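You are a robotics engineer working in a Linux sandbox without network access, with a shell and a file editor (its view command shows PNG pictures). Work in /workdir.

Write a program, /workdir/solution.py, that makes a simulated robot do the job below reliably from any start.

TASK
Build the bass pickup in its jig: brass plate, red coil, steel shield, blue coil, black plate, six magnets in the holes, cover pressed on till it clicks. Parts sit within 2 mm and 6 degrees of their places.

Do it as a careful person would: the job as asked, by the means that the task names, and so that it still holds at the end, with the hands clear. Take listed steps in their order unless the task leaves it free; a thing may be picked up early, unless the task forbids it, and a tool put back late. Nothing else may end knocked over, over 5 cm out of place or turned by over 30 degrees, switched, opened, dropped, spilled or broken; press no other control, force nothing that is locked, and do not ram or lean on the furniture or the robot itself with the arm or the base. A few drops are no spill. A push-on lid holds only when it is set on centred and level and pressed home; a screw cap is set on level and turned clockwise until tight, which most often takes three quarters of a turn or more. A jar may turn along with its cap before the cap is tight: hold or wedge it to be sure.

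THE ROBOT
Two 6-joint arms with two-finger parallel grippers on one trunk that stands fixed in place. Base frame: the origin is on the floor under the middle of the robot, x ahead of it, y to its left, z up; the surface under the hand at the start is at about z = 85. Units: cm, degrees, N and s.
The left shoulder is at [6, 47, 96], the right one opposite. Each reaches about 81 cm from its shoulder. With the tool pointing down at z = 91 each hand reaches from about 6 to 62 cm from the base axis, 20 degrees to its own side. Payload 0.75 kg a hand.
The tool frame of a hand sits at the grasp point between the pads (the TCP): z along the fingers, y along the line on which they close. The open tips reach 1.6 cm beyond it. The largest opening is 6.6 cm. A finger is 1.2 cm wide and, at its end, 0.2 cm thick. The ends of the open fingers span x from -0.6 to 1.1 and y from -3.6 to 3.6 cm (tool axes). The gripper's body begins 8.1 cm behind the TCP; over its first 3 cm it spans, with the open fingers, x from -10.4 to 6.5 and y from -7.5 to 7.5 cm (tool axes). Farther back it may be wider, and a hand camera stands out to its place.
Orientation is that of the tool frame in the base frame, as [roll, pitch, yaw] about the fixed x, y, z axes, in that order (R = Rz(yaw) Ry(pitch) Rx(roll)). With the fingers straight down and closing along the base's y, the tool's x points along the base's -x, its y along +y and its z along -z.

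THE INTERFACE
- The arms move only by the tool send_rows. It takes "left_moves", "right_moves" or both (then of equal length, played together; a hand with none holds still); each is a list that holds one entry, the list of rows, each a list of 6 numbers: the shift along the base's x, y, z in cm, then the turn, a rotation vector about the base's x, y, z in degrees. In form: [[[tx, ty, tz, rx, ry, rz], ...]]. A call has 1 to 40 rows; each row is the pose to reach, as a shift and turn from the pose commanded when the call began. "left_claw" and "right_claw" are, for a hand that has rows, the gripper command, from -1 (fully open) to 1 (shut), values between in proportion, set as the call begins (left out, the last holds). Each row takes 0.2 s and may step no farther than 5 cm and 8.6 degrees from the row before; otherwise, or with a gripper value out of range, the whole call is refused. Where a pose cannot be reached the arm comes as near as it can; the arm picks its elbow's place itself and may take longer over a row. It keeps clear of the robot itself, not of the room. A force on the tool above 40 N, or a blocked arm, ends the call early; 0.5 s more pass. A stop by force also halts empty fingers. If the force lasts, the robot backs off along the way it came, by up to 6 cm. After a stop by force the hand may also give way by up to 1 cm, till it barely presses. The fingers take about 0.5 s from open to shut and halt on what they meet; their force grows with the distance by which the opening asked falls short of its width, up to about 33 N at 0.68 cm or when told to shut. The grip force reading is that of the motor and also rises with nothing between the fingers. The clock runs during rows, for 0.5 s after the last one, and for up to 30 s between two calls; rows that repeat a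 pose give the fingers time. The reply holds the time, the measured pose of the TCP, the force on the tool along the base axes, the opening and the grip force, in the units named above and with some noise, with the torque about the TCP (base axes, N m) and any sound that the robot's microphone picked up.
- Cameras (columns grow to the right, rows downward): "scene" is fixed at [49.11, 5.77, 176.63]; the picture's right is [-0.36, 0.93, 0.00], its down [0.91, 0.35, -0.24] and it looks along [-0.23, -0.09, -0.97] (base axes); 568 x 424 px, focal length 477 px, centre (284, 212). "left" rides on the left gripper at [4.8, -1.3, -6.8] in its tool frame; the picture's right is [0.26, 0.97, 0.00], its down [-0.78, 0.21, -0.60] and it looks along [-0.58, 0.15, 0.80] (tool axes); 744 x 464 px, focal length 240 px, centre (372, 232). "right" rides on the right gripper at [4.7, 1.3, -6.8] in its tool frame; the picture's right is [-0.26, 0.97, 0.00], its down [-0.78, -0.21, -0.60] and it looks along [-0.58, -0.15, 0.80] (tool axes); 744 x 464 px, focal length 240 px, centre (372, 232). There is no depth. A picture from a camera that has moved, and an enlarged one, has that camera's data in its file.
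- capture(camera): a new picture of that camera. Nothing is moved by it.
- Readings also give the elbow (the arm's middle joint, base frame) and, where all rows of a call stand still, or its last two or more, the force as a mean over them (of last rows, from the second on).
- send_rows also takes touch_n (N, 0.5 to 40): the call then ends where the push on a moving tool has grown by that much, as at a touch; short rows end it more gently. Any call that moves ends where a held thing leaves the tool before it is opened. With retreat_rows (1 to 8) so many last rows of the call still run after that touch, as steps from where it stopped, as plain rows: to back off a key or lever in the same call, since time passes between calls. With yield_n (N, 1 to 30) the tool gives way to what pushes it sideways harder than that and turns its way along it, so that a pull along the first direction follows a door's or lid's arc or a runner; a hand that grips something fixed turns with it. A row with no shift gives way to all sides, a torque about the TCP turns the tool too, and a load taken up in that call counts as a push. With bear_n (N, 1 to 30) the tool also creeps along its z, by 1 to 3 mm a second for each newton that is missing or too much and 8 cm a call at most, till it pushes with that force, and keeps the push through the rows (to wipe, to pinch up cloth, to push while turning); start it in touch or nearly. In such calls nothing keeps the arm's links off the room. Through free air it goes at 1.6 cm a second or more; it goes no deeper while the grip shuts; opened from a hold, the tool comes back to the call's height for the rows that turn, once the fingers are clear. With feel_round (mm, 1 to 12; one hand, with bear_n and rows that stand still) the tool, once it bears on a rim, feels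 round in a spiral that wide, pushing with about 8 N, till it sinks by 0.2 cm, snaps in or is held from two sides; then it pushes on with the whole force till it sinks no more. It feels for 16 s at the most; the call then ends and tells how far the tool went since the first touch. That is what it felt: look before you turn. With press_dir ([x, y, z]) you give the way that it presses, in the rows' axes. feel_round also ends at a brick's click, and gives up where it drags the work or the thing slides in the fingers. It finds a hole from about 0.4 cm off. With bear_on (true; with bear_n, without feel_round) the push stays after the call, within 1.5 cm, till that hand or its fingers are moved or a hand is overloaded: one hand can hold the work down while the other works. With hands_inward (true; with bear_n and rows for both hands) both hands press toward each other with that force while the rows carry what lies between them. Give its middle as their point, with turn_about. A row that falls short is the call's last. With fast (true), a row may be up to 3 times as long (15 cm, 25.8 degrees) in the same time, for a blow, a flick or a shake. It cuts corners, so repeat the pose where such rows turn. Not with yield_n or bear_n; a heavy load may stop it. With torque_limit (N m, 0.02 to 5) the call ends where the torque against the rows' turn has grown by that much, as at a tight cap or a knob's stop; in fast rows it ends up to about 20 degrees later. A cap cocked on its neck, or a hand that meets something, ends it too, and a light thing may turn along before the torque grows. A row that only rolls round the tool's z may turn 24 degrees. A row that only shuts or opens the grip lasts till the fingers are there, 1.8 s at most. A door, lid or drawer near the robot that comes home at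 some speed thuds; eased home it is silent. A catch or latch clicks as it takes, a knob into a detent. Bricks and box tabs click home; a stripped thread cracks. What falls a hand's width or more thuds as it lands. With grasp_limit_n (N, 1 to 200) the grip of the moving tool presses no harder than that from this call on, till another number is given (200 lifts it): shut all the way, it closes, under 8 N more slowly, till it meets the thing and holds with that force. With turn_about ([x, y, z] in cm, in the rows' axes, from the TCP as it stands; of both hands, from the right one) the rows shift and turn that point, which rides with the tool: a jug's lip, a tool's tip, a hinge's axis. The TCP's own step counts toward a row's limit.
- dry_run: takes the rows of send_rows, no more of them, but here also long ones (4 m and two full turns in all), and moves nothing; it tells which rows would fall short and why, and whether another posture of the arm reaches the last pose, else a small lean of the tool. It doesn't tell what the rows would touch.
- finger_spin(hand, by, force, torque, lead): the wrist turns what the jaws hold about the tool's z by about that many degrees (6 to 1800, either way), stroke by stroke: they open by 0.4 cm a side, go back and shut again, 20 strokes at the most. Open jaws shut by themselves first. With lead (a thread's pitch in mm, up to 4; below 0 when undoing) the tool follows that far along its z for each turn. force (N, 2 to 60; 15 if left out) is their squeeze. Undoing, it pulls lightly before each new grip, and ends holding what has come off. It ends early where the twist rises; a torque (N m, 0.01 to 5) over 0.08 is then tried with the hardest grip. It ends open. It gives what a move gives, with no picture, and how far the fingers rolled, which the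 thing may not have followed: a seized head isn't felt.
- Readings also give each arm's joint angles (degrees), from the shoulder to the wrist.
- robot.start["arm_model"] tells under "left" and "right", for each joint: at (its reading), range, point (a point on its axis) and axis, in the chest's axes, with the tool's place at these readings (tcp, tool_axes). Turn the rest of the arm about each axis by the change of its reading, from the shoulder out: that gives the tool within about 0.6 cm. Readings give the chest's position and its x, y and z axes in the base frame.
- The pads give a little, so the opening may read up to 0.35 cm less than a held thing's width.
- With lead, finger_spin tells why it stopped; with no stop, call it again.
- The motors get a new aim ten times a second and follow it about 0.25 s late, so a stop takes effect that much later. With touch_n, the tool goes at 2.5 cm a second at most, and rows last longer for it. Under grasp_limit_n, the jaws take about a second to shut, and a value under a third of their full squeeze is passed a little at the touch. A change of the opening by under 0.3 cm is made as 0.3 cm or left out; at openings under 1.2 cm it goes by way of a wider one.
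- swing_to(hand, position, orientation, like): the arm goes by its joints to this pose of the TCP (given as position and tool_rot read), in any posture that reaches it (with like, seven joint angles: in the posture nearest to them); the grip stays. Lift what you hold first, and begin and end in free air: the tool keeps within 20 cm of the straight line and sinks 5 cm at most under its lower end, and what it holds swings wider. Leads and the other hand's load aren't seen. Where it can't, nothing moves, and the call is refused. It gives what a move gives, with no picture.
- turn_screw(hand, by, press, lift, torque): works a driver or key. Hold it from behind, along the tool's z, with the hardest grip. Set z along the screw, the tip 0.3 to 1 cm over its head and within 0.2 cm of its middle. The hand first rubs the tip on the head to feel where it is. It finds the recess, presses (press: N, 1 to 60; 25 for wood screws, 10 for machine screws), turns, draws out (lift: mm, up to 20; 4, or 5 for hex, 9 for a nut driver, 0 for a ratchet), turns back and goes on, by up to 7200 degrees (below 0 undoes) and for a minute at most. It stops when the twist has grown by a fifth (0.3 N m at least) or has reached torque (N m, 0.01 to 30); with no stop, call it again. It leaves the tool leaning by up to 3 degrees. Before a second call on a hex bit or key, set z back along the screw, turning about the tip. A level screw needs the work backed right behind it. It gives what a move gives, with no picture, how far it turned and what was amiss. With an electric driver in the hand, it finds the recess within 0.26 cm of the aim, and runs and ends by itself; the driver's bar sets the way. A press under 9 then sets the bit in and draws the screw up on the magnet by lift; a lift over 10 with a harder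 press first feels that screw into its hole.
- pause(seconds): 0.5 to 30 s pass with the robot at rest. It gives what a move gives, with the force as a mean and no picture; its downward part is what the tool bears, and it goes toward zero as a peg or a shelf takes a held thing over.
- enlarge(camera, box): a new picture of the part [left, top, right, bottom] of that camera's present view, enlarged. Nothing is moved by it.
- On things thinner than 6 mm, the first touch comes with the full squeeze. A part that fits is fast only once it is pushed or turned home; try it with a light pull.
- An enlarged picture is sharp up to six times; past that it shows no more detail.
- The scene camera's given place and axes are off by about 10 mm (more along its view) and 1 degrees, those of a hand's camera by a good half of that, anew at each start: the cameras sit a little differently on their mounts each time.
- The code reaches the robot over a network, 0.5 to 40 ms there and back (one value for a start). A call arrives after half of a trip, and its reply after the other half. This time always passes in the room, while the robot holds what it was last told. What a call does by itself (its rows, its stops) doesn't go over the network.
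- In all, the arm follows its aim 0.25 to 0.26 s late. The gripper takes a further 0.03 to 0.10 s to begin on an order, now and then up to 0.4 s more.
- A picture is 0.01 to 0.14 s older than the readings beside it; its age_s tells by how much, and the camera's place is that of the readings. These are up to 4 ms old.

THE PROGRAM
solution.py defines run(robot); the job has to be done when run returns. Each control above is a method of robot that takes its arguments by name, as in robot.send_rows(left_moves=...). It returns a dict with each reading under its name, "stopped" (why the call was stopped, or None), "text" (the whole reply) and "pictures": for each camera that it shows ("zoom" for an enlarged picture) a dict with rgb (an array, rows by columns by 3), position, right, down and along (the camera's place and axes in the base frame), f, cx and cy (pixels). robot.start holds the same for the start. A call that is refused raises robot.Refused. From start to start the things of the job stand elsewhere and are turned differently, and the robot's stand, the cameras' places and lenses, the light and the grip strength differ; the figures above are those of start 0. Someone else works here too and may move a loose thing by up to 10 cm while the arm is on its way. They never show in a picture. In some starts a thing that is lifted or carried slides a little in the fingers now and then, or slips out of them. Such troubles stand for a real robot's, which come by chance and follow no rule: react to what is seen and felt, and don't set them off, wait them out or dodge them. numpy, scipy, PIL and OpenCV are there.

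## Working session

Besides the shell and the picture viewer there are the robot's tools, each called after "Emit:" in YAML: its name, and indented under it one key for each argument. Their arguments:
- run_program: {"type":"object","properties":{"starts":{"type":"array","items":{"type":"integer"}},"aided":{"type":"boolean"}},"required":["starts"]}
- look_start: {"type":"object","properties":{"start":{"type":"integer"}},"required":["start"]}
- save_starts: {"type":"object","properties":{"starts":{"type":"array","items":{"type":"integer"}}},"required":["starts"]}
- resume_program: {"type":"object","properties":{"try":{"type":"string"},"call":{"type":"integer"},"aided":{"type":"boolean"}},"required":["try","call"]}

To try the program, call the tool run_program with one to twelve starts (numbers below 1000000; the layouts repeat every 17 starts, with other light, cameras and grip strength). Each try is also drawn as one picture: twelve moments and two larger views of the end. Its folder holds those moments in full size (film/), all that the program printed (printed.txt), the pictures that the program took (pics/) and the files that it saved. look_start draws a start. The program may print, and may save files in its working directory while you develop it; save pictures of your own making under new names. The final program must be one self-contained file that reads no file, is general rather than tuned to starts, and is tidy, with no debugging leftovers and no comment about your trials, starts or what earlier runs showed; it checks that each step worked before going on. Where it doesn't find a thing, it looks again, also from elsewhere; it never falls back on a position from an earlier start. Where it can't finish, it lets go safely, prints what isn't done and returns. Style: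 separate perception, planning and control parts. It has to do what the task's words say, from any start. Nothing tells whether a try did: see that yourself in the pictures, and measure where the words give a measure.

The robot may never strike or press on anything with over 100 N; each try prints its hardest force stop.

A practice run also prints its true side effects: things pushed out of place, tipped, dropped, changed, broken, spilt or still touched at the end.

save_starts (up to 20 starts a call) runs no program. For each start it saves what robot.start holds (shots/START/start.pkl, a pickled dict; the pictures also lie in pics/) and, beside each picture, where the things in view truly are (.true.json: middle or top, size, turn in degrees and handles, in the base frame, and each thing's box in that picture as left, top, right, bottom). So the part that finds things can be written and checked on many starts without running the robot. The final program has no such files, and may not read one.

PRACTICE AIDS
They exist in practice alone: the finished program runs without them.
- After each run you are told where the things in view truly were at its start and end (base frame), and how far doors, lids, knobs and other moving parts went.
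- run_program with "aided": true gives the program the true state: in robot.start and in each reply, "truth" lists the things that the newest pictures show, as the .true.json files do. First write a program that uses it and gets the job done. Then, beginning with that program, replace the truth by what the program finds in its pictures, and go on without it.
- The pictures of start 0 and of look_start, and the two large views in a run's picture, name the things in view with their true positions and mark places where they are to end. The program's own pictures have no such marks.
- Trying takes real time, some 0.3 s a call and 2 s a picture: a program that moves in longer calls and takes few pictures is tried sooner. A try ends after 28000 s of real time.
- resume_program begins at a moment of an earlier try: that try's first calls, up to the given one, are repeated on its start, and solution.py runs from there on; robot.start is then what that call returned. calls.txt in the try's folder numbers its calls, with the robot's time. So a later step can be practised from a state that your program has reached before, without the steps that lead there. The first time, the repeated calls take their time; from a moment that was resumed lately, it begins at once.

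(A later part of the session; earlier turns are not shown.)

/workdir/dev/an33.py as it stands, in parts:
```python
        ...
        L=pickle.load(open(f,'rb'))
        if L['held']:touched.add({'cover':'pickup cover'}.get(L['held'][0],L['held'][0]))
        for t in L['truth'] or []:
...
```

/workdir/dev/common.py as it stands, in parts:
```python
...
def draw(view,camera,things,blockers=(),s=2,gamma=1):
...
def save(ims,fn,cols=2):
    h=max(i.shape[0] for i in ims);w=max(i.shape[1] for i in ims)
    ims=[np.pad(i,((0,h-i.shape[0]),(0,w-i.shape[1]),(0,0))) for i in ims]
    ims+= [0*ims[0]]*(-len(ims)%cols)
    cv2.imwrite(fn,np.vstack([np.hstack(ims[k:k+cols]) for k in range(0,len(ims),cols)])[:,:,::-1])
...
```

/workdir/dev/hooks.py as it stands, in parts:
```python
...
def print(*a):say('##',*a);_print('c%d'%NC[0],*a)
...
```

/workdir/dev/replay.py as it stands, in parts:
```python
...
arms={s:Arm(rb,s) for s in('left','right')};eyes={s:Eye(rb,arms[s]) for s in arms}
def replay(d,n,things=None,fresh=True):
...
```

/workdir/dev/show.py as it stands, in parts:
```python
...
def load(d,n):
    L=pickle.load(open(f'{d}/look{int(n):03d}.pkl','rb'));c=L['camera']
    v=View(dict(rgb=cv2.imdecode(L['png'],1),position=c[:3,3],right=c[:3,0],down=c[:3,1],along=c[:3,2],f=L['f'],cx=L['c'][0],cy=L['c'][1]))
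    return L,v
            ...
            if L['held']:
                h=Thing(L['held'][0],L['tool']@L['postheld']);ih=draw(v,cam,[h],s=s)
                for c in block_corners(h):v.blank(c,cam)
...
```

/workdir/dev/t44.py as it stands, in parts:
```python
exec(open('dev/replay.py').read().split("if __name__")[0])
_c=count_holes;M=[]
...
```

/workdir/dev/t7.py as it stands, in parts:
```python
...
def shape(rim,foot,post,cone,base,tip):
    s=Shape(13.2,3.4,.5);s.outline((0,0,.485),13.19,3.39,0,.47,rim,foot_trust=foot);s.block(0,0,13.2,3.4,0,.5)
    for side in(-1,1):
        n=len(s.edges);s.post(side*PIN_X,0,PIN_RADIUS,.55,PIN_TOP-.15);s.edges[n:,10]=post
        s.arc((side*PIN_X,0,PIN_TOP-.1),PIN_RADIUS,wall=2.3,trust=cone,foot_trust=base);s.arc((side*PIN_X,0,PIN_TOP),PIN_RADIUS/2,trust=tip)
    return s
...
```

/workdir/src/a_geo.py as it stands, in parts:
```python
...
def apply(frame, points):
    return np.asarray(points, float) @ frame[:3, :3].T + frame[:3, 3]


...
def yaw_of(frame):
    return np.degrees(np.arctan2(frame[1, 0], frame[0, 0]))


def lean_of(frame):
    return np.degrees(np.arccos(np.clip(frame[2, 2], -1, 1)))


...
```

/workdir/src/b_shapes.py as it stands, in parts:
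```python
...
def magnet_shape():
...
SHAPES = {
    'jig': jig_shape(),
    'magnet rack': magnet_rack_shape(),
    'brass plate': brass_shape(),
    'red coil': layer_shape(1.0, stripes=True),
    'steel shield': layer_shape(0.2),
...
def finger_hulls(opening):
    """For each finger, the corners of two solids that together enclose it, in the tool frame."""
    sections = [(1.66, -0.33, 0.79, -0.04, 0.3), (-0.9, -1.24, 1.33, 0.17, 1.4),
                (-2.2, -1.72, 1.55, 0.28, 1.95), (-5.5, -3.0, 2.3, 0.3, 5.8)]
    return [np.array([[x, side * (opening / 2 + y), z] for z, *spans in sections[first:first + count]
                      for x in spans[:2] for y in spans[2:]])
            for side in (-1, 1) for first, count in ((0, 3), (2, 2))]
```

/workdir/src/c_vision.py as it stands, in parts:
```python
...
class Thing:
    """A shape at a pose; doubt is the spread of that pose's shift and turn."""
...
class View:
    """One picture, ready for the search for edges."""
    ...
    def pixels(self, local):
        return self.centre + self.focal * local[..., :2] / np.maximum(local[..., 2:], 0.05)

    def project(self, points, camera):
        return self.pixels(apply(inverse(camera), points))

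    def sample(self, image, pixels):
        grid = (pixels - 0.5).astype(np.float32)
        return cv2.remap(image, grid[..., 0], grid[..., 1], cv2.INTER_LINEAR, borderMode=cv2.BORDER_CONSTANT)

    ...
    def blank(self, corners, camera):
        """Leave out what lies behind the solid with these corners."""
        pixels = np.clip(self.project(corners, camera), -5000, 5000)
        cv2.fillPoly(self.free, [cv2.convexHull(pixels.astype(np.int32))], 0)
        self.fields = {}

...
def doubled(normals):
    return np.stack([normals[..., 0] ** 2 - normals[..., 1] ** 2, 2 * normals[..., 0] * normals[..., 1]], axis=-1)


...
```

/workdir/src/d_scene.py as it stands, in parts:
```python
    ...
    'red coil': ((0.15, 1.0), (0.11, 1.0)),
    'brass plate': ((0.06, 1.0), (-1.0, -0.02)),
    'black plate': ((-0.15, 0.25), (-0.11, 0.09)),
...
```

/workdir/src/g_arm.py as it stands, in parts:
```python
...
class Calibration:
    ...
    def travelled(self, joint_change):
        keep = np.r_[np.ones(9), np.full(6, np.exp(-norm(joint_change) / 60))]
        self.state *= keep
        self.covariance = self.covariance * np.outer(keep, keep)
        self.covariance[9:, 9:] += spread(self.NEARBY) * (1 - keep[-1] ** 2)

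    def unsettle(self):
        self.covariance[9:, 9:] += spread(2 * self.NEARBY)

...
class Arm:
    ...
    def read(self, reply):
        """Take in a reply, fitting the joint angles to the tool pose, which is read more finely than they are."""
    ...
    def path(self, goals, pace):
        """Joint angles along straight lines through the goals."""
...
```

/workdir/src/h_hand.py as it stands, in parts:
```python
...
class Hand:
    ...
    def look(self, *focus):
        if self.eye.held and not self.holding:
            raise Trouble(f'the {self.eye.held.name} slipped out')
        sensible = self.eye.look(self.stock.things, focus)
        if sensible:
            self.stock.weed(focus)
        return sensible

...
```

```bash
cd /workdir; n=$(grep -n "== take magnet" runs/027_start102/trace.txt | head -1 | cut -d: -f1); tail -n +$n runs/027_start102/trace.txt | grep -v "settle\|sink\|shut" | cut -c1-200 | head -90
```

```text
== take magnet right tilt 22 c180 t=269
  L40 c182 r ok=1 d=[ 0.08  0.06  0.07  0.32 -0.05 -0.05] jig:339/88 mag:125/72 moved [-0.02  0.09  0.   -0.   -0.    0.  ]
  closer magnet 125/72 [0. 0. 0. 0. 0. 0.]
  L41 c185 r ok=1 d=[ 0.07 -0.01  0.02  0.02  0.13 -0.09] jig:255/91 mag:163/85 moved [ 0.    0.01  0.   -0.    0.    0.01]
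== insert   c191 t=283
  L42 c193 r ok=1 d=[-0.19 -0.02 -0.03 -0.59 -0.06  0.02] jig:354/90 bla:657/66 held 126/84 [ 0.02 -0.02 -0.03 -0.42  0.62  0.08]
  L43 c197 r ok=1 d=[ 0.04  0.01 -0.09  0.12 -0.   -0.06] bla:730/77 held 122/69 [-0.02 -0.02  0.07 -0.16  2.81  0.03]
  L44 c200 r ok=1 d=[ 0.02 -0.01 -0.06  0.13 -0.12 -0.  ] jig:177/41 bra:135/43 bla:800/81 held 123/77 [ 0.    0.   -0.   -0.03  0.53  0.01]
## Trying again, as the jig is not seen where it should be.
== put_back c200 t=294
  L45 c202 r ok=1 d=[-0.    0.15  0.06 -0.08 -0.4   0.02] jig:496/90 bra:121/31 bla:397/74 held 122/74 [ 0.    0.    0.01 -0.02 -0.09  0.  ]
== survey c212 t=313
  L46 c215 l ok=1 d=[-0.25 -0.01  0.02 -0.4  -0.44  0.03] jig:486/92 bla:740/84
  L47 c217 l ok=1 d=[ 0.01 -0.03  0.05  0.09 -0.31  0.  ] jig:511/96 bla:515/95
  L48 c220 r ok=1 d=[-0.17  0.08  0.06 -0.15 -0.14  0.08] jig:451/94 bra:134/53 bla:747/68
  L49 c222 r ok=1 d=[ 0.04 -0.01  0.01  0.23 -0.11 -0.01] jig:338/96 mag:116/48 bla:115/99
  unproven [] views 4
  stock jig[34.1  3.3 85. ] cov[47.3 18.2 86.3] mag[ 34.9 -17.3  85. ] []
== take magnet right tilt 22 c222 t=336
  L50 c224 r ok=1 d=[ 0.16 -0.21 -0.02  0.22  0.19  0.02] jig:218/89 mag:102/56 mag:123/78 moved [ 0.01 -0.01  0.    0.    0.   -0.01]
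  L51 c227 r ok=1 d=[ 0.02 -0.04 -0.02 -0.11 -0.11 -0.03] mag:161/77 moved [0.   0.   0.   0.   0.   0.02]
== insert   c233 t=353
  L52 c235 r ok=1 d=[-0.07 -0.06  0.05 -0.7  -0.59 -0.2 ] jig:344/92 bla:595/71 held 122/68 [-0.   -0.02 -0.02 -0.51  0.52  0.1 ]
  L53 c238 r ok=1 d=[ 0.13  0.09 -0.2   0.19  0.16  0.07] bla:722/67 held 123/68 [-0.01  0.01 -0.02  0.14  0.29 -0.04]
  L54 c245 r ok=1 d=[ 0.03  0.02 -0.    0.04 -0.01 -0.  ] bla:807/81 held 66/44 [0. 0. 0. 0. 0. 0.]
=> enter [-0.21 -0.22] 
  L55 c248 r ok=1 d=[ 0.03 -0.01 -0.    0.05  0.06 -0.15] jig:141/38 mag:112/61 bra:146/44 bla:937/78 moved [ 0.    0.    0.07  0.02 -0.05  0.  ]
=> inspect True [ 0.01  0.06  0.   -0.    0.    0.  ]
== take magnet right tilt 18 c250 t=373
  L56 c252 r ok=1 d=[ 0.02  0.06  0.01  0.11  0.03 -0.15] jig:308/90 mag:112/77 moved [-0.03  0.02  0.   -0.   -0.   -0.01]
  L57 c255 r ok=1 d=[ 0.06 -0.02  0.03 -0.11  0.18 -0.16] jig:176/93 mag:158/82 moved [ 0.    0.02  0.   -0.    0.    0.01]
== insert   c261 t=387
  L58 c263 r ok=1 d=[-0.05 -0.04  0.03 -0.49 -0.56  0.06] jig:298/94 bla:672/68 held 127/85 [ 0.04 -0.   -0.02 -0.42  0.38  0.06]
  L59 c268 r ok=1 d=[ 0.08  0.06 -0.15  0.26 -0.01  0.25] bla:702/75 held 125/74 [-0.05 -0.02  0.02 -0.93 -1.4   0.11]
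  L60 c278 r ok=1 d=[ 0.04  0.03 -0.02  0.08  0.01 -0.13] bla:707/76 held 72/63 [ 0.   -0.   -0.   -0.14 -0.05  0.05]
=> enter [0.03 0.02] 
  L61 c281 r ok=1 d=[ 0.04 -0.06 -0.03 -0.04  0.19 -0.04] mag:120/60 bla:817/81 moved [-0.01  0.01  0.05 -0.03 -0.13  0.  ]
=> inspect True [ 0.03  0.04  0.   -0.    0.   -0.  ]
== take magnet right tilt 14 c283 t=413
  L62 c285 r ok=1 d=[-0.01  0.15 -0.    0.06  0.03 -0.05] jig:146/93 mag:108/68 mag:128/52 moved [-0.06 -0.08 -0.    0.   -0.   -0.  ]
  closer magnet 108/68 [0. 0. 0. 0. 0. 0.]
  L63 c288 r ok=1 d=[ 0.07 -0.03  0.04 -0.05  0.05 -0.04] mag:152/81 moved [ 0.02 -0.01  0.    0.    0.   -0.04]
== insert   c294 t=427
  L64 c296 r ok=1 d=[-0.01  0.06  0.01 -0.51 -0.39  0.06] jig:304/90 bla:680/64 held 120/86 [ 0.07  0.02 -0.11 -0.83 -0.08  0.07]
  L65 c300 r ok=1 d=[-0.01  0.02 -0.02  0.06  0.05  0.08] jig:331/54 bla:715/68 held 120/67 [-0.01 -0.    0.   -0.1  -0.34  0.04]
  L66 c305 r ok=1 d=[ 0.02 -0.02 -0.07 -0.14 -0.35 -0.18] bla:722/64 held 66/60 [ 0.    0.    0.    0.04 -0.04 -0.02]
=> enter [-0.2  -0.22] 
  L67 c308 r ok=1 d=[-0.03  0.07  0.03 -0.4  -0.18 -0.23] mag:115/62 bla:772/59 moved [-0.06  0.08  0.11 -0.49 -0.39  0.  ]
=> inspect True [-0.02  0.11  0.   -0.   -0.    0.  ]
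== take magnet right tilt 10 c310 t=447
  L68 c312 r ok=1 d=[ 0.05  0.12 -0.03  0.16  0.16  0.16] mag:103/62 moved [-0.05 -0.01 -0.    0.   -0.   -0.  ]
  closer magnet 110/74 [-0.04 -0.04  0.14  0.34 -0.13 -0.01]
  L69 c315 r ok=1 d=[ 0.03 -0.03  0.02 -0.03 -0.06 -0.07] mag:157/76 moved [-0.02 -0.08  0.06 -0.52 -0.85 -0.04]
== insert   c322 t=463
  L70 c324 r ok=1 d=[ 0.01  0.05 -0.08 -0.29 -0.6  -0.34] jig:432/88 bla:612/62 held 107/78 [ 0.03  0.06 -0.   -1.17 -0.22  0.08]
  L71 c327 r ok=1 d=[-0.02 -0.01  0.03 -0.11 -0.16  0.1 ] jig:309/89 bla:655/65 held 107/68 [-0.01  0.    0.01 -0.15 -0.2   0.03]
  L72 c331 r ok=1 d=[-0.07 -0.06  0.16  0.48  0.27  0.47] jig:295/85 bra:117/37 bla:632/75 held 75/74 [-0.01  0.01  0.08 -0.65  0.98  0.04]
=> enter [0.79 0.79] 
  L73 c333 r ok=1 d=[-0.    0.06 -0.09 -0.58 -0.16 -0.03] jig:371/73 bla:642/77 held 112/80 [ 0.08 -0.   -0.05 -0.11  1.38  0.01]
  L74 c336 r ok=1 d=[ 0.01 -0.01 -0.01  0.04  0.15  0.09] jig:310/83 bla:662/75 held 111/71 [-0.02  0.    0.02  0.05 -0.21 -0.02]
  L75 c342 r ok=1 d=[ 0.   -0.04 -0.02  0.05  0.02  0.09] jig:152/86 bra:129/37 bla:645/73 held 108/55 [ 0.01 -0.04  0.03 -0.11  0.56  0.02]
=> enter [0.66 0.65] 
  L76 c345 r ok=1 d=[ 0.01  0.05  0.   -0.05 -0.21 -0.01] jig:281/90 bla:667/79 held 112/74 [ 0.    0.02  0.03  0.33  0.57 -0.1 ]
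  L77 c349 r ok=1 d=[ 0.01 -0.03 -0.02 -0.1   0.03  0.07] jig:313/90 bla:662/78 held 112/67 [ 0.    0.    0.    0.02  0.05 -0.01]
  L78 c354 r ok=1 d=[-0.02  0.03  0.04 -0.17 -0.01 -0.17] jig:136/86 bra:120/56 bla:600/75 held 65/61 [ 0.   -0.   -0.   -0.08 -0.02  0.05]
=> enter [0.04 0.05] 
  L79 c358 r ok=1 d=[ 0.04 -0.03 -0.04  0.1  -0.07 -0.06] jig:143/87 mag:112/61 bla:640/78 moved [-0.    0.02  0.08 -0.14 -0.01 -0.  ]
=> inspect True [ 0.03  0.08  0.   -0.    0.   -0.  ]
== take magnet right tilt 10 c360 t=505
  L80 c362 r ok=1 d=[-0.02  0.11 -0.01  0.26 -0.03  0.06] mag:103/71 mag:118/51 moved [-0.02 -0.01 -0.    0.   -0.    0.  ]
  closer magnet 103/71 [0. 0. 0. 0. 0. 0.]
  L81 c365 r ok=1 d=[ 0.04 -0.01  0.01 -0.06 -0.05 -0.05] mag:152/74 moved [-0.04  0.   -0.   -0.   -0.   -0.02]
  closer magnet 152/74 [0. 0. 0. 0. 0. 0.]
== insert   c371 t=519
  L82 c373 r ok=1 d=[-0.06 -0.02  0.05 -0.09 -0.47  0.29] jig:353/84 bla:480/84 held 107/84 [ 0.03  0.    0.   -0.22  0.1   0.02]
  L83 c377 r ok=1 d=[-0.01 -0.03  0.03  0.11  0.04  0.01] jig:371/82 bla:507/84 held 105/79 [-0.02  0.02 -0.05 -0.4  -1.04  0.02]
  L84 c387 r ok=1 d=[-0.04 -0.02  0.03 -0.01  0.04  0.04] jig:415/79 bla:505/75 held 111/65 [ 0.17 -0.01 -0.09 -0.16  3.34  0.02]
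=> enter [0.73 0.77] 
  L85 c389 r ok=1 d=[ 0.05  0.12 -0.09 -0.38 -0.85 -0.45] jig:603/70 bra:114/24 bla:532/45 held 101/70 [-0.46 -0.02  0.3  -0.15 -6.29  0.01]
  L86 c394 r ok=1 d=[-0.05  0.04  0.05 -0.36  0.31 -0.01] jig:343/83 bla:400/86 held 112/87 [ 0.47  0.02 -0.28  0.2   7.04 -0.01]
  L87 c398 r ok=1 d=[-0.02  0.01  0.05 -0.16  0.14  0.03] jig:381/76 bra:125/49 bla:540/79 held 111/66 [ 0.   -0.    0.01 -0.07 -0.04  0.02]
  L88 c404 r ok=1 d=[ 0.15  0.08 -0.17 -1.09  0.35 -0.16] jig:274/89 bra:138/19 bla:545/75 held 110/63 [ 0.01 -0.01 -0.   -0.2   0.07  0.09]
=> enter [0.57 0.57] 
  L89 c407 r ok=1 d=[-0.13 -0.02  0.1   0.65 -0.49  0.42] jig:369/90 bla:527/77 held 116/84 [ 0.06  0.02 -0.01  0.15  1.37 -0.02]
  L90 c410 r ok=1 d=[ 0.   -0.08 -0.03  0.39 -0.19  0.13] jig:287/86 bra:127/35 bla:522/64 held 110/66 [-0.01 -0.   -0.02  0.01 -0.01 -0.  ]
  L91 c414 r ok=1 d=[ 0.15 -0.06 -0.07  0.05  0.45 -0.26] jig:266/88 bra:141/19 bla:537/71 held 111/53 [ 0.04 -0.04 -0.1   0.44 -0.41 -0.03]
=> enter [0.77 0.73] 
  L92 c416 r ok=1 d=[-0.08  0.09  0.06 -0.22 -0.15  0.09] jig:341/86 bla:555/85 held 113/88 [-0.01  0.04  0.07  0.48  0.59 -0.11]
  L93 c419 r ok=1 d=[-0.01 -0.01  0.03 -0.19 -0.08 -0.1 ] jig:384/78 bra:140/51 bla:542/69 held 108/62 [-0.01 -0.   -0.01 -0.09 -0.07  0.04]
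  L94 c427 r ok=1 d=[ 0.12  0.09 -0.12 -0.97  0.5  -0.22] jig:352/62 bra:131/52 bla:572/66 held 110/62 [-0.   -0.    0.    0.02 -0.16 -0.02]
```

```bash
cd /workdir && python dev/show.py runs/027_start102 42 44 83 90 crop=130,0,630,330 s=2 cols=2
```

```text
(no output)
```

View /workdir/dev/a.png

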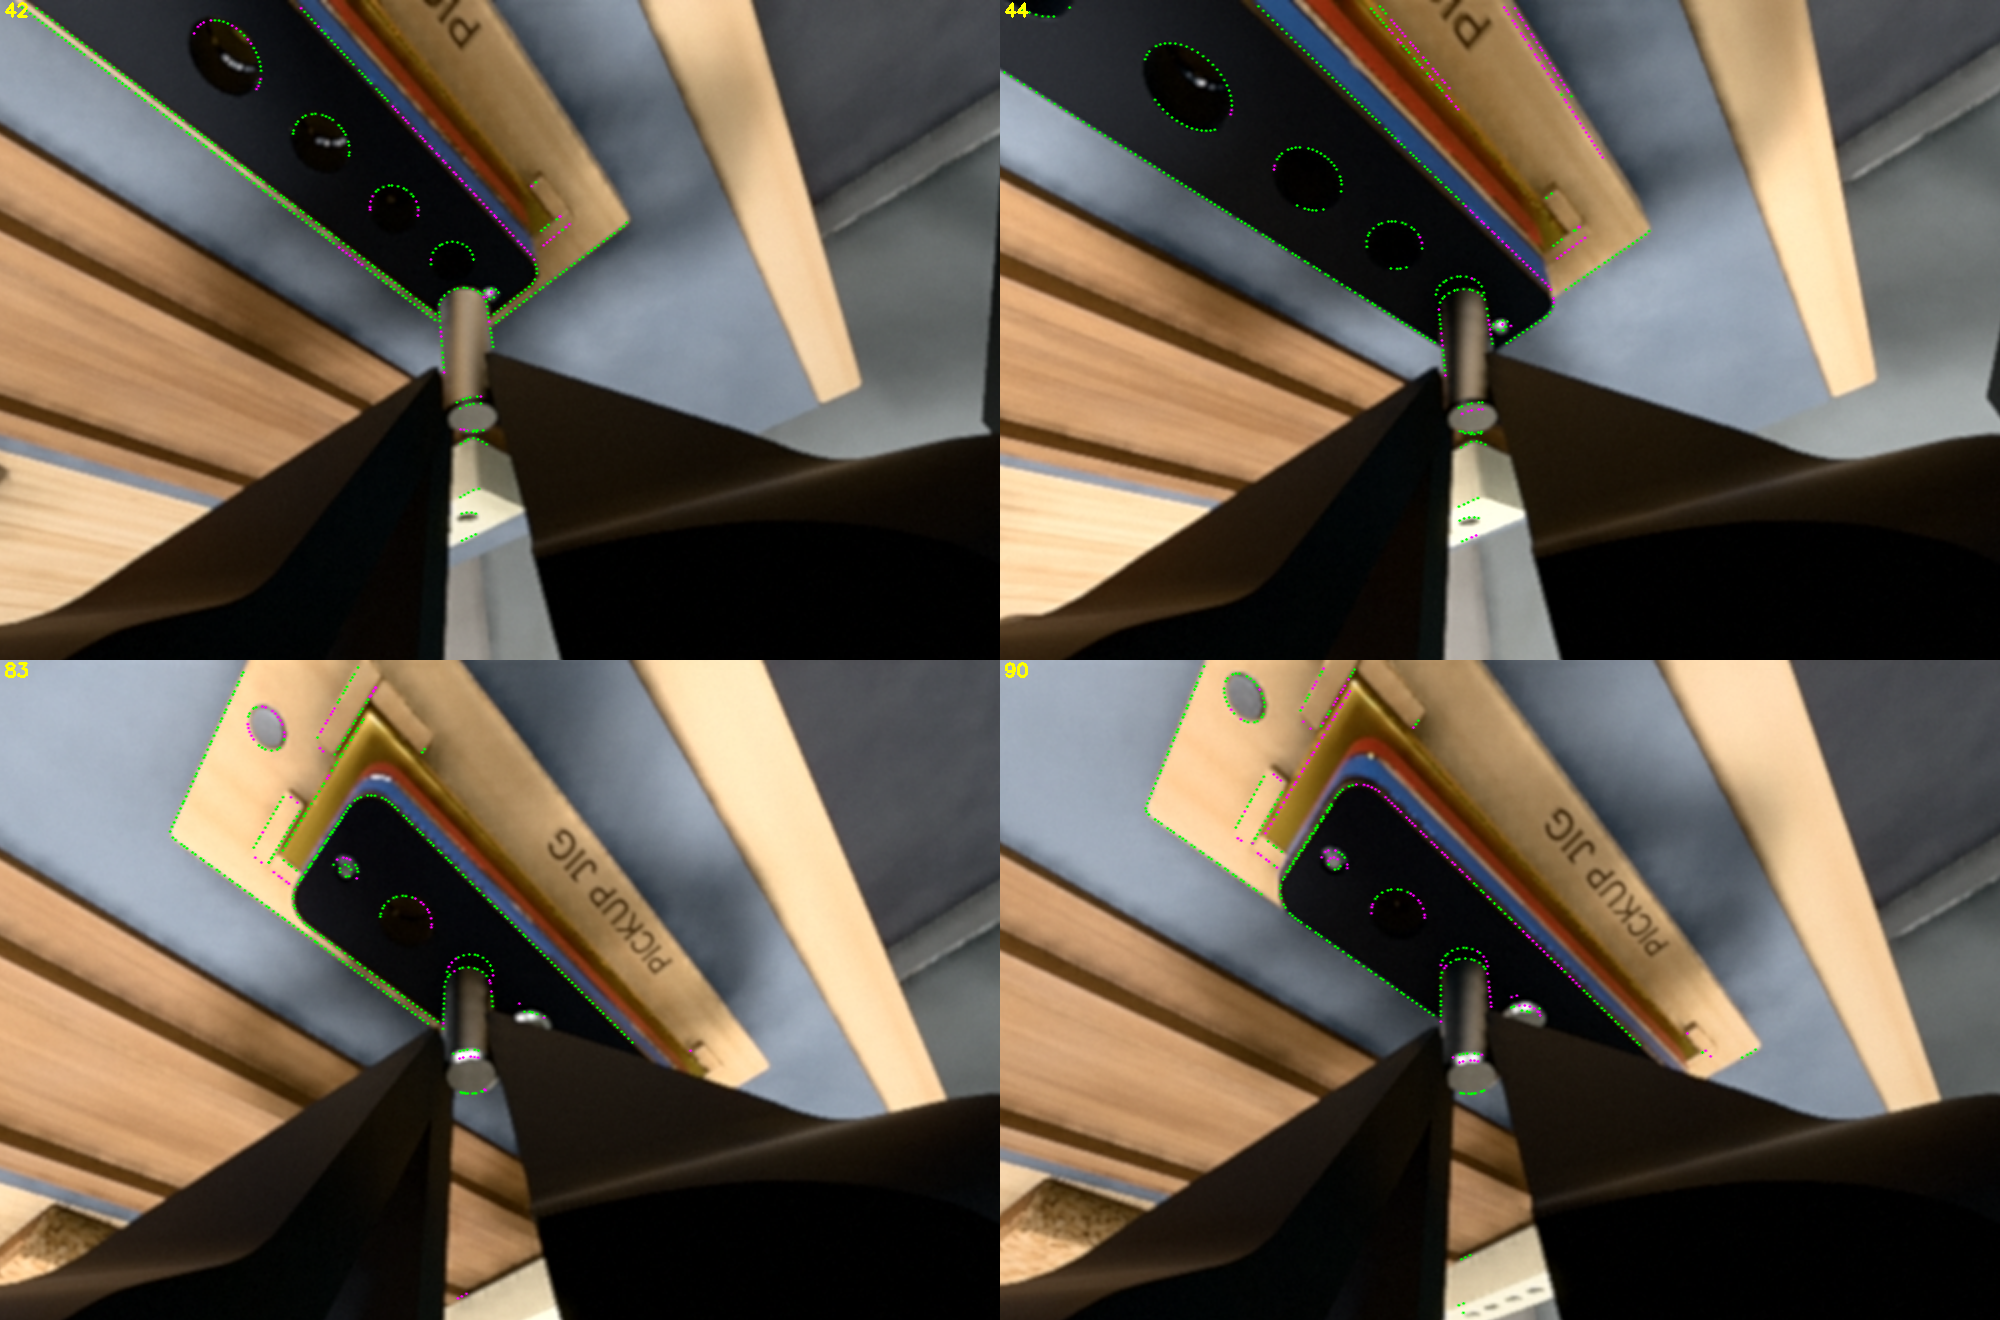

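```bash
cd /workdir && cat > dev/zm.py <<'EOF'
# zm.py rundir n n ...: zoom on held magnet, raw (gamma) above overlay
import sys;_a=sys.argv;sys.argv=_a[:1]
exec(open('dev/show.py').read());sys.argv=_a
A=[];B=[];s=5
for n in sys.argv[2:]:
    L,v=load(sys.argv[1],n);h=Thing(L['held'][0],L['postheld'])
    for c in finger_hulls(L['opening']):v.blank(c,L['mount'])
    x,y=v.project(apply(h.frame,[0,0,1.2]),L['mount']).astype(int)
    cut=lambda im:np.ascontiguousarray(im[(y-60)*s:(y+55)*s,(x-28)*s:(x+28)*s])
    a=cut(draw(v,L['mount'],[],s=s,gamma=.45));cv2.putText(a,n,(4,16),0,.6,(255,255,0),2);A.append(a);B.append(cut(draw(v,L['mount'],[h],s=s,gamma=.45)))
save(A+B,'dev/a.png',len(A))
EOF
python dev/zm.py runs/027_start102 82 83 84 86 89 90
```

```text
(no output)
```

View /workdir/dev/a.png

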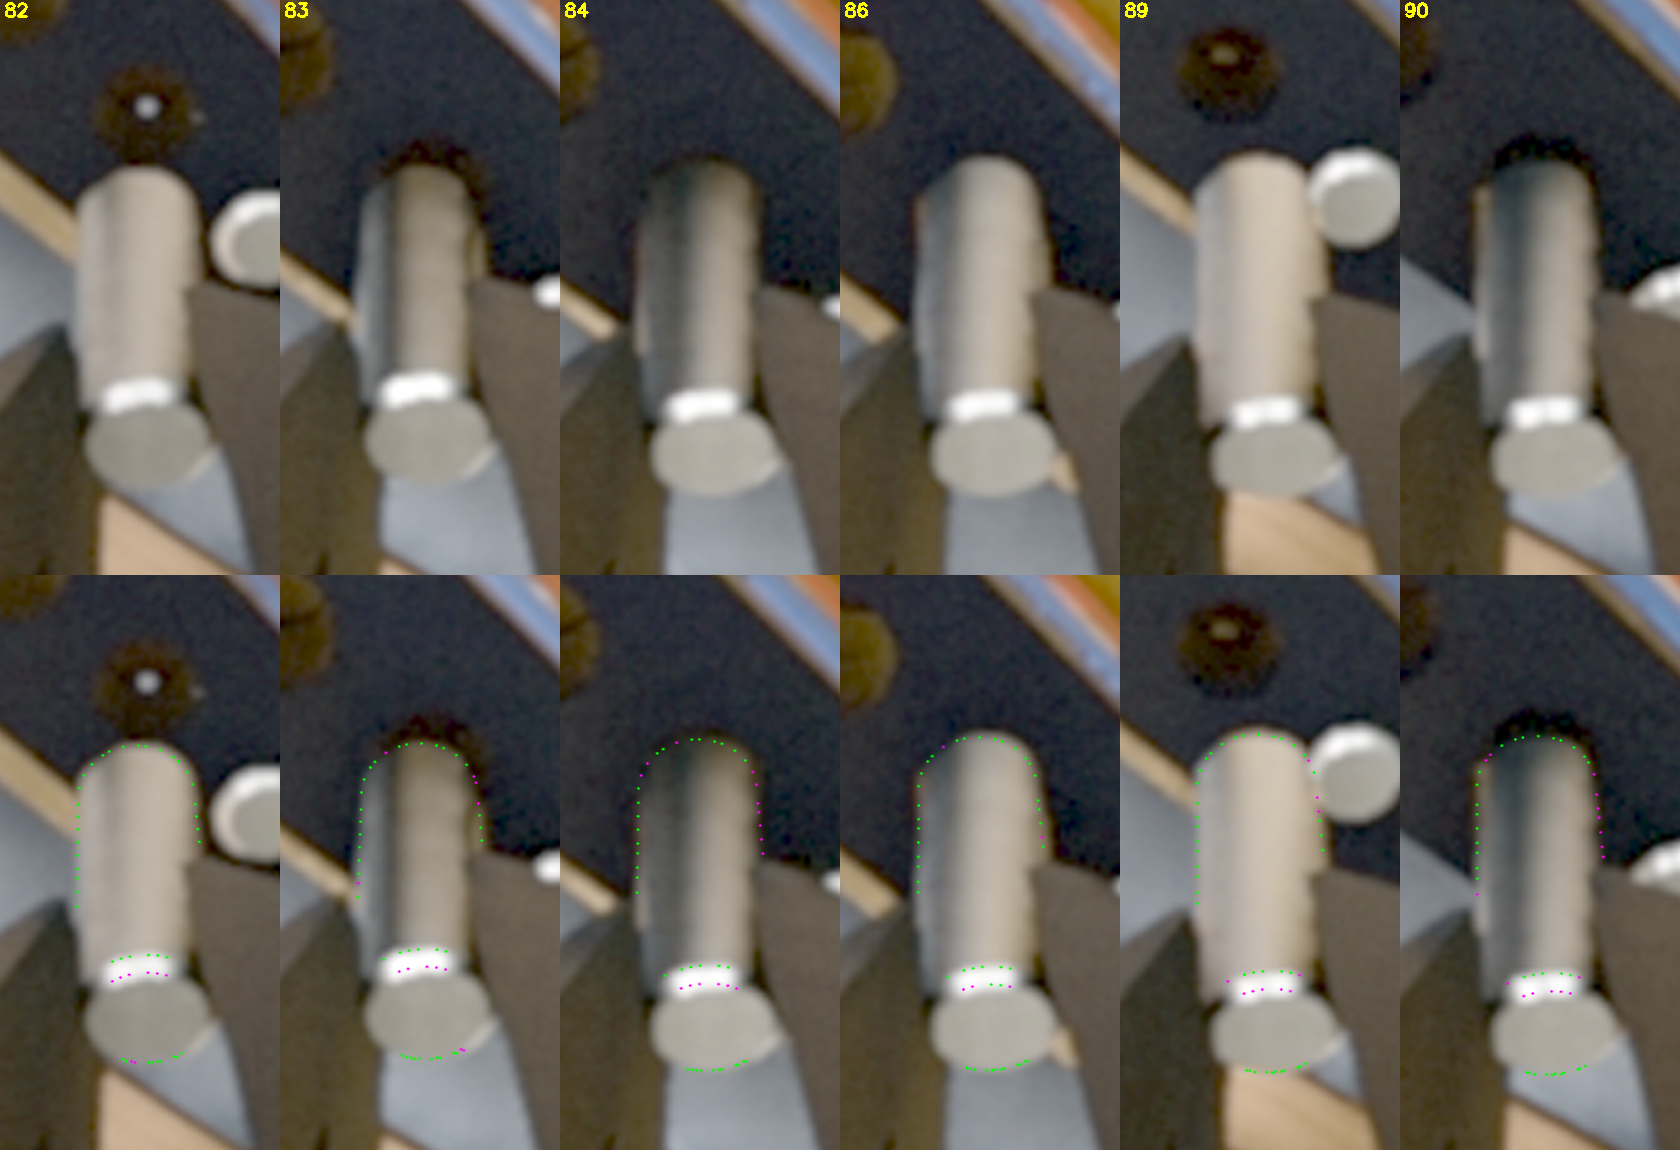

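```bash
cd /workdir && cat > dev/an44.py <<'EOF'
import sys;_a=sys.argv;sys.argv=_a[:1]
exec(open('dev/show.py').read());sys.argv=_a
import re
np.set_printoptions(precision=3,suppress=True,linewidth=200)
rows=[]
for d in sorted(sum([glob.glob('runs/%s_start*'%r) for r in sys.argv[1:]],[])):
    T=open(d+'/trace.txt').read().split('\n');ls=[]
    for l in T:
        m=re.match(r'  L(\d+) ',l)
        if m:ls.append(int(m[1]))
        if l.startswith('=> enter'):
            h=[float(x) for x in re.findall(r'-?[\d.]+',l)]
            L=pickle.load(open(d+'/look%03d.pkl'%ls[-2],'rb'))
            if not L['held'] or L['held'][0]!='magnet' or not L['truth']:continue
            H=L['tool']@L['postheld'];B=[f for n,f in L['post'] if n=='black plate'][0]
            tb=[t for t in L['truth'] if t['name']=='black plate'];tm=[t for t in L['truth'] if t['name']=='pole magnet' and t['centre'][2]>89.5]
            if not tb or not tm:continue
            est=apply(H,[0,0,1.4])-apply(B,[0,0,.1]);tr=np.array(tm[0]['centre'])-tb[0]['centre']
            yaw=np.radians(yaw_of(L['tool'])+180);u=np.array([np.cos(yaw),np.sin(yaw),0]);w=np.array([-u[1],u[0],0])*(1 if L['side']=='left' else -1)
            e=est-tr
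            rows.append((int(d.split('start')[1]),L['side']=='left',180-lean_of(L['tool']),max(h)>.25,np.mean(h),e@u,e@w,e[2]))
R=np.array(rows,float);np.save('dev/an44.npy',R)
print(len(R),'all',R[:,5:].mean(0),R[:,5:].std(0))
for nm,m in(('blocked',R[:,3]>0),('in',R[:,3]==0),('left',R[:,1]>0),('right',R[:,1]==0),('tilt<15',R[:,2]<15),('15-24',(R[:,2]>=15)&(R[:,2]<24)),('>24',R[:,2]>=24)):print(nm,m.sum(),'blk %.2f'%R[m,3].mean(),R[m,5:].mean(0),R[m,5:].std(0))
print(R[R[:,3]>0])
print('per start');
for s in sorted(set(R[:,0])):m=R[:,0]==s;print(int(s),m.sum(),int(R[m,3].sum()),R[m,5:].mean(0))
EOF
python dev/an44.py 021 024 026 027
```

```text
163 all [-0.035 -0.014  0.072] [0.077 0.058 0.089]
blocked 23 blk 1.00 [-0.104 -0.039  0.177] [0.066 0.043 0.088]
in 140 blk 0.00 [-0.023 -0.01   0.054] [0.073 0.059 0.076]
left 25 blk 0.04 [-0.002  0.001  0.023] [0.1   0.053 0.089]
right 138 blk 0.16 [-0.041 -0.017  0.081] [0.07  0.059 0.086]
tilt<15 108 blk 0.12 [-0.035 -0.01   0.077] [0.059 0.056 0.086]
15-24 38 blk 0.11 [-0.024 -0.015  0.046] [0.096 0.066 0.092]
>24 17 blk 0.35 [-0.056 -0.041  0.093] [0.117 0.045 0.091]
[[ 64.      0.      9.766   1.      0.595  -0.085  -0.016   0.101]
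 [ 88.      1.     26.08    1.      0.605  -0.075  -0.046   0.113]
 [ 88.      0.     27.788   1.      0.83   -0.244  -0.008   0.255]
 [ 88.      0.     27.03    1.      0.71   -0.2    -0.062   0.174]
 [ 88.      0.     26.814   1.      0.635  -0.103  -0.098   0.2  ]
 [ 88.      0.     28.015   1.      0.715  -0.192  -0.045   0.182]
 [ 88.      0.     28.576   1.      0.705  -0.163  -0.077   0.115]
 [ 89.      0.     10.988   1.      0.565  -0.001   0.024   0.097]
 [100.      0.     16.16    1.      0.47   -0.073  -0.104   0.054]
 [101.      0.     13.57    1.      0.66   -0.083  -0.021   0.215]
 [101.      0.      9.872   1.      0.47   -0.051  -0.051   0.094]
 [102.      0.      9.727   1.      0.79   -0.132  -0.052   0.305]
 [102.      0.     12.104   1.      0.655  -0.074  -0.091   0.32 ]
 [102.      0.     10.362   1.      0.75   -0.059  -0.008   0.281]
 [102.      0.     12.972   1.      0.57   -0.103   0.007   0.304]
 [102.      0.     15.431   1.      0.75   -0.051  -0.006   0.223]
 [102.      0.     15.137   1.      0.665  -0.253  -0.09    0.284]
 [102.      0.      9.941   1.      0.695   0.005   0.048   0.212]
 [104.      0.      9.903   1.      0.695  -0.087  -0.006   0.185]
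 [107.      0.      9.947   1.      0.465  -0.049  -0.01    0.117]
 [108.      0.      9.804   1.      0.54   -0.1    -0.049  -0.025]
 [109.      0.     19.747   1.      0.285  -0.117  -0.12    0.133]
 [ 98.      0.      9.907   1.      0.635  -0.101  -0.006   0.126]]
per start
61 6 0 [0.01  0.026 0.014]
62 6 0 [-0.063 -0.02   0.06 ]
63 6 0 [-0.051 -0.01   0.094]
64 7 1 [-0.02   0.034  0.076]
65 6 0 [0.013 0.018 0.032]
66 6 0 [-0.017 -0.05   0.051]
67 6 0 [0.002 0.01  0.013]
68 6 0 [0.009 0.015 0.079]
88 12 6 [-0.095 -0.022  0.107]
89 7 1 [ 0.019 -0.009  0.034]
96 2 0 [ 0.198  0.019 -0.159]
97 6 0 [-0.012  0.013  0.05 ]
98 7 1 [-0.056 -0.012  0.053]
99 6 0 [ 0.031 -0.036  0.032]
100 7 1 [-0.066 -0.047  0.054]
101 8 2 [-0.083 -0.015  0.088]
102 13 7 [-0.075 -0.051  0.223]
103 6 0 [-0.007  0.002  0.056]
104 7 1 [-0.042 -0.     0.082]
105 6 0 [-0.015 -0.026  0.102]
106 6 0 [-0.03   0.008  0.056]
107 7 1 [-0.043 -0.065  0.083]
108 7 1 [-0.072 -0.008  0.044]
109 7 1 [-0.08  -0.038  0.045]
```

```bash
cd /workdir && cat > dev/an45.py <<'EOF'
# an45.py variant kinds runs...: replay insertions, error of held-vs-stack against truth
import sys;_b=sys.argv;sys.argv=_b[:1]
exec(open('dev/replay.py').read());sys.argv=_b
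import re,io,contextlib,os
cv2.setNumThreads(1)
V=sys.argv[1];kinds=sys.argv[2]
if os.path.exists('dev/var.py'):exec(open('dev/var.py').read())
TN={'magnet':'pole magnet','cover':'pickup cover'}
def rep(d,n,held,fresh):
    L,v=load(d,n);a=arms[L['side']];e=eyes[L['side']]
    if fresh:a.calibration.state=L['state'].copy();a.calibration.covariance=L['cov'].copy();a.calibration.unsettle()
    else:a.calibration.travelled(L['q']-a.joints)
    a.joints=L['q'];a.opening=L['opening'];e.mount=L['mount'];e.held=held or Thing(*L['held'])
    things=[Thing(*t) for t in L['things']]
    for t,l in zip(things,L['loose']):t.loose=l
    def cap():e.view=v;return v
    e.capture=cap;e.look(things,[]);return L,e,things
rows=[]
for d in sorted(sum([glob.glob('runs/%s_start*'%r) for r in sys.argv[3:]],[])):
    if d.endswith('026_start96'):continue
    T=open(d+'/trace.txt').read().split('\n');ls=[];first=False
    for l in T:
        m=re.match(r'  L(\d+) ',l)
        if l.startswith('== insert'):ls=[];first=True
        if m:ls.append(int(m[1]))
        if l.startswith('== wiggle') and first:ls.pop()
        if l.startswith('=> enter') and first:
            first=False;h=[float(x) for x in re.findall(r'-?[\d.]+',l)]
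            L=pickle.load(open(d+'/look%03d.pkl'%ls[-2],'rb'));name=L['held'][0]
            if (name=='magnet')!=(kinds=='m') or not L['truth']:continue
            tb=[t for t in L['truth'] if t['name']=='brass plate'] if name!='magnet' else [t for t in L['truth'] if t['name']=='black plate']
            tm=max([t for t in L['truth'] if t['name']==TN.get(name,name)],key=lambda t:t['centre'][2],default=None)
            if not tb or not tm or name=='brass plate':continue
            held=None
            for k,n in enumerate(ls[:-1]):L,e,things=rep(d,n,held,k==0);held=e.held
            B=[t for t in things if t.name==tb[0]['name']][0]
            est=apply(e.held_frame,[0,0,held.shape.size[2]/2])-apply(B.frame,[0,0,.1 if name=='magnet' else 1.45]);tr=np.array(tm['centre'])-tb[0]['centre']
            if name!='magnet':tr[2]=tm['centre'][2]-87.85
            yaw=np.radians(yaw_of(L['tool'])+180);u=np.array([np.cos(yaw),np.sin(yaw),0]);w=np.array([-u[1],u[0],0])*(1 if L['side']=='left' else -1)
            x=est-tr
            rows.append((int(d.split('start')[1]),L['side']=='left',list(SHAPES).index(name),max(h)>.25,held.support,x@u,x@w,x[2],np.mean([t.support for t in things if not t.loose and t.seen>200])))
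R=np.array(rows,float);np.save('dev/an45_%s_%s.npy'%(V,kinds),R);np.set_printoptions(precision=3)
for nm,m in[('all',R[:,0]>0),('blocked',R[:,3]>0),('left',R[:,1]>0),('102',R[:,0]==102)]+[(list(SHAPES)[int(k)],R[:,2]==k) for k in sorted(set(R[:,2])) if kinds!='m']:
    if m.any():print(V,nm,m.sum(),'sup %.2f %.2f'%(R[m,4].mean(),np.nanmean(R[m,8])),R[m,5:8].mean(0),R[m,5:8].std(0))
EOF
cat > dev/var.py <<'EOF'
if V!='v0':
    G=float(V[1:].split('_')[0])
    _init=View.__init__
    def init(self,p):
        _init(self,p)
        sm=cv2.GaussianBlur(((self.rgb.astype(np.float32)/255)**G*255).astype(np.float32),(0,0),.8)
        a=cv2.Sobel(sm,cv2.CV_32F,1,0);b=cv2.Sobel(sm,cv2.CV_32F,0,1)
        self.raw=np.dstack([(a**2-b**2).sum(axis=2),2*(a*b).sum(axis=2)])
    View.__init__=init
    def ne(self,pixels,normals,reach):
        steps=np.arange(-np.ceil(reach)-1,np.ceil(reach)+1.1,0.5 if reach<4 else 1.0)
        P=pixels[:,None]+steps[:,None]*normals[:,None]
        st,raw=(np.sqrt(np.maximum(0,np.einsum('nsk,nk->ns',self.sample(c,P),doubled(normals)))) for c in(self.contrast,self.raw))
        before,here,after=raw[:,:-2],raw[:,1:-1],raw[:,2:];s=st[:,1:-1]
        clear=np.where((here>=before)&(here>after),s**2/(s**2+.05**2),0)
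        best=np.argmax(clear*np.sqrt(s)*np.exp(-0.5*(steps[1:-1]/(0.6*reach))**2),axis=1);rows=np.arange(len(pixels))
        before,here,after=before[rows,best],here[rows,best],after[rows,best]
        between=np.clip(0.5*(after-before)/(2*here-before-after+1e-9),-0.5,0.5)
        return steps[best+1]+between*(steps[1]-steps[0]),clear[rows,best]
    View.nearest_edges=ne
EOF
export OMP_NUM_THREADS=1 OPENBLAS_NUM_THREADS=1
time (python dev/an45.py v0 m 021 024 026 027 & python dev/an45.py v1 m 021 024 026 027; wait)
```

```text
v0 all 138 sup 0.80 0.83 [-0.03  -0.014  0.068] [0.067 0.061 0.078]
v0 blocked 15 sup 0.77 0.82 [-0.089 -0.034  0.16 ] [0.055 0.051 0.1  ]
v0 left 22 sup 0.74 0.80 [-0.018 -0.     0.04 ] [0.071 0.055 0.063]
v0 102 6 sup 0.72 0.76 [-0.07  -0.082  0.215] [0.047 0.084 0.109]
v1 all 138 sup 0.79 0.84 [-0.023 -0.009  0.061] [0.068 0.059 0.07 ]
v1 blocked 15 sup 0.76 0.84 [-0.064 -0.026  0.129] [0.065 0.048 0.096]
v1 left 22 sup 0.74 0.80 [-0.017  0.002  0.042] [0.072 0.055 0.063]
v1 102 6 sup 0.68 0.78 [-0.056 -0.07   0.178] [0.051 0.078 0.097]
real	3m20.908s
user	6m32.869s
sys	0m1.470s
```

```bash
cd /workdir && export OMP_NUM_THREADS=1 OPENBLAS_NUM_THREADS=1
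time (python dev/an45.py v1.6 m 021 024 026 027 & python dev/an45.py v2.2 m 021 024 026 027; wait)
```

```text
v1.6 all 138 sup 0.75 0.82 [-0.003  0.008  0.038] [0.061 0.056 0.069]
v1.6 blocked 15 sup 0.71 0.83 [-0.027 -0.001  0.082] [0.061 0.035 0.081]
v1.6 left 22 sup 0.71 0.77 [-0.013  0.006  0.044] [0.07  0.055 0.068]
v1.6 102 6 sup 0.63 0.80 [-0.02  -0.049  0.115] [0.06  0.062 0.085]
v2.2 all 138 sup 0.72 0.81 [0.011 0.017 0.022] [0.075 0.057 0.075]
v2.2 blocked 15 sup 0.69 0.81 [-0.017  0.009  0.068] [0.079 0.033 0.082]
v2.2 left 22 sup 0.69 0.76 [0.003 0.013 0.038] [0.097 0.061 0.083]
v2.2 102 6 sup 0.62 0.80 [ 0.006 -0.031  0.061] [0.074 0.051 0.071]
real	3m10.441s
user	6m6.013s
sys	0m1.337s
```

```bash
cd /workdir && cat > dev/var.py <<'EOF'
if V!='v0':
    K=float(V[1:].split('_')[0])
    _init=View.__init__
    def init(self,p):
        _init(self,p);self.light=cv2.GaussianBlur(self.rgb.mean(axis=2).astype(np.float32),(0,0),.6)+10
    View.__init__=init
    _ne=View.nearest_edges
    def ne(self,pixels,normals,reach):
        o,c=_ne(self,pixels,normals,reach)
        a,b=self.sample(self.light,pixels[:,None]+(o[:,None]+[-2,2])[...,None]*normals[:,None]).T
        return o+K*(b-a)/(a+b+1),c
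    View.nearest_edges=ne
EOF
export OMP_NUM_THREADS=1 OPENBLAS_NUM_THREADS=1
time (python dev/an45.py k0.6 m 021 024 026 027 & python dev/an45.py k1.0 m 021 024 026 027; wait)
```

```text
k0.6 all 138 sup 0.80 0.83 [-0.004 -0.007  0.042] [0.067 0.059 0.07 ]
k0.6 blocked 15 sup 0.77 0.85 [-0.037 -0.024  0.102] [0.052 0.049 0.078]
k0.6 left 22 sup 0.73 0.79 [-0.014 -0.     0.052] [0.075 0.057 0.068]
k0.6 102 6 sup 0.71 0.80 [-0.028 -0.064  0.141] [0.048 0.072 0.096]
k1.0 all 138 sup 0.78 0.81 [0.016 0.002 0.017] [0.07  0.062 0.081]
k1.0 blocked 15 sup 0.76 0.84 [-0.012 -0.013  0.074] [0.066 0.046 0.086]
k1.0 left 22 sup 0.72 0.78 [-0.011  0.006  0.068] [0.069 0.058 0.066]
k1.0 102 6 sup 0.71 0.80 [-0.011 -0.067  0.109] [0.065 0.076 0.074]
real	2m51.122s
user	5m19.129s
sys	0m1.796s
```

```bash
cd /workdir && export OMP_NUM_THREADS=1 OPENBLAS_NUM_THREADS=1
time (python dev/an45.py v0 l 021 026 027 & python dev/an45.py k0.8 l 021 026 027; wait)
```

```text
v0 all 115 sup 0.87 0.88 [-0.003  0.005  0.023] [0.051 0.041 0.044]
v0 blocked 8 sup 0.83 0.90 [-0.023  0.009  0.042] [0.04  0.028 0.032]
v0 left 55 sup 0.91 0.89 [-0.011  0.004  0.025] [0.043 0.047 0.043]
v0 102 5 sup 0.83 0.93 [ 0.032 -0.016  0.001] [0.032 0.048 0.062]
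v0 red coil 23 sup 0.86 0.85 [-0.003  0.001  0.026] [0.056 0.03  0.039]
v0 steel shield 23 sup 0.84 0.88 [-0.005  0.016  0.038] [0.043 0.032 0.04 ]
v0 blue coil 23 sup 0.90 0.89 [-0.026  0.014  0.044] [0.038 0.036 0.032]
v0 black plate 23 sup 0.85 0.89 [ 0.02   0.001 -0.   ] [0.059 0.039 0.043]
v0 cover 23 sup 0.92 0.89 [-0.003 -0.005  0.007] [0.043 0.057 0.045]
k0.8 all 115 sup 0.89 0.87 [-0.021  0.008  0.067] [0.052 0.041 0.046]
k0.8 blocked 8 sup 0.86 0.88 [-0.026  0.018  0.062] [0.06  0.033 0.019]
k0.8 left 55 sup 0.90 0.88 [-0.022  0.009  0.063] [0.045 0.046 0.057]
k0.8 102 5 sup 0.87 0.93 [ 0.012 -0.013  0.037] [0.019 0.042 0.069]
k0.8 red coil 23 sup 0.87 0.85 [-0.033  0.001  0.081] [0.057 0.03  0.036]
k0.8 steel shield 23 sup 0.88 0.86 [-0.021  0.02   0.069] [0.052 0.035 0.032]
k0.8 blue coil 23 sup 0.90 0.87 [-0.04   0.02   0.102] [0.038 0.037 0.035]
k0.8 black plate 23 sup 0.86 0.90 [-0.005 -0.001  0.065] [0.054 0.037 0.038]
k0.8 cover 23 sup 0.91 0.91 [-0.004  0.001  0.02 ] [0.045 0.056 0.042]
numpy/_core/fromnumeric.py:3860: RuntimeWarning: Mean of empty slice.
  return _methods._mean(a, axis=axis, dtype=dtype,
numpy/_core/_methods.py:144: RuntimeWarning: invalid value encountered in scalar divide
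  ret = ret.dtype.type(ret / rcount)
numpy/_core/fromnumeric.py:3860: RuntimeWarning: Mean of empty slice.
  return _methods._mean(a, axis=axis, dtype=dtype,
numpy/_core/_methods.py:144: RuntimeWarning: invalid value encountered in scalar divide
  ret = ret.dtype.type(ret / rcount)

real	3m12.251s
user	5m59.350s
sys	0m6.259s
```

```bash
cd /workdir && cat >> dev/var.py <<'EOF'
if '_r' in V:
    MAGNET_RADIUS=float(V.split('_r')[1]);SHAPES['magnet']=magnet_shape()
EOF
export OMP_NUM_THREADS=1 OPENBLAS_NUM_THREADS=1
time (python dev/an45.py k0_r0.49 m 021 024 026 027 & python dev/an45.py k0.35_r0.485 m 021 024 026 027; wait)
python - <<'EOF'
import numpy as np,glob
np.set_printoptions(precision=3,suppress=True)
for f in sorted(glob.glob('dev/an45_*_m.npy')):
    R=np.load(f);S=sorted(set(R[:,0]));M=np.array([R[R[:,0]==s,5:8].mean(0) for s in S])
    print(f,'rms',np.sqrt((R[:,5:8]**2).mean(0)),'between starts',M.std(0),'lat>0.15: %d'%(np.hypot(R[:,5],R[:,6])>.15).sum())
EOF
```

```text
k0_r0.49 all 138 sup 0.77 0.83 [-0.001 -0.011  0.045] [0.069 0.061 0.072]
k0_r0.49 blocked 15 sup 0.75 0.83 [-0.045 -0.028  0.112] [0.038 0.05  0.077]
k0_r0.49 left 22 sup 0.72 0.81 [0.024 0.007 0.008] [0.081 0.058 0.074]
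k0_r0.49 102 6 sup 0.70 0.78 [-0.018 -0.072  0.147] [0.041 0.071 0.103]
k0.35_r0.485 all 138 sup 0.78 0.84 [ 0.006 -0.009  0.039] [0.07  0.059 0.068]
k0.35_r0.485 blocked 15 sup 0.75 0.85 [-0.04  -0.03   0.116] [0.057 0.051 0.086]
k0.35_r0.485 left 22 sup 0.72 0.81 [0.014 0.009 0.025] [0.081 0.058 0.067]
k0.35_r0.485 102 6 sup 0.70 0.78 [-0.013 -0.076  0.15 ] [0.043 0.072 0.105]
dev/an45_k0.35_r0.485_m.npy rms [0.07  0.06  0.079] between starts [0.036 0.031 0.036] lat>0.15: 14
dev/an45_k0.6_m.npy rms [0.067 0.06  0.081] between starts [0.036 0.032 0.038] lat>0.15: 11
dev/an45_k0_r0.49_m.npy rms [0.069 0.062 0.085] between starts [0.035 0.032 0.033] lat>0.15: 12
dev/an45_k1.0_m.npy rms [0.072 0.062 0.083] between starts [0.039 0.035 0.049] lat>0.15: 14
dev/an45_v0_m.npy rms [0.074 0.062 0.104] between starts [0.035 0.032 0.04 ] lat>0.15: 13
dev/an45_v1.6_m.npy rms [0.061 0.056 0.079] between starts [0.027 0.028 0.034] lat>0.15: 8
dev/an45_v1_m.npy rms [0.071 0.06  0.093] between starts [0.035 0.03  0.037] lat>0.15: 11
dev/an45_v2.2_m.npy rms [0.076 0.059 0.078] between starts [0.03  0.028 0.031] lat>0.15: 14
real	2m9.107s
user	4m7.918s
sys	0m1.176s
```

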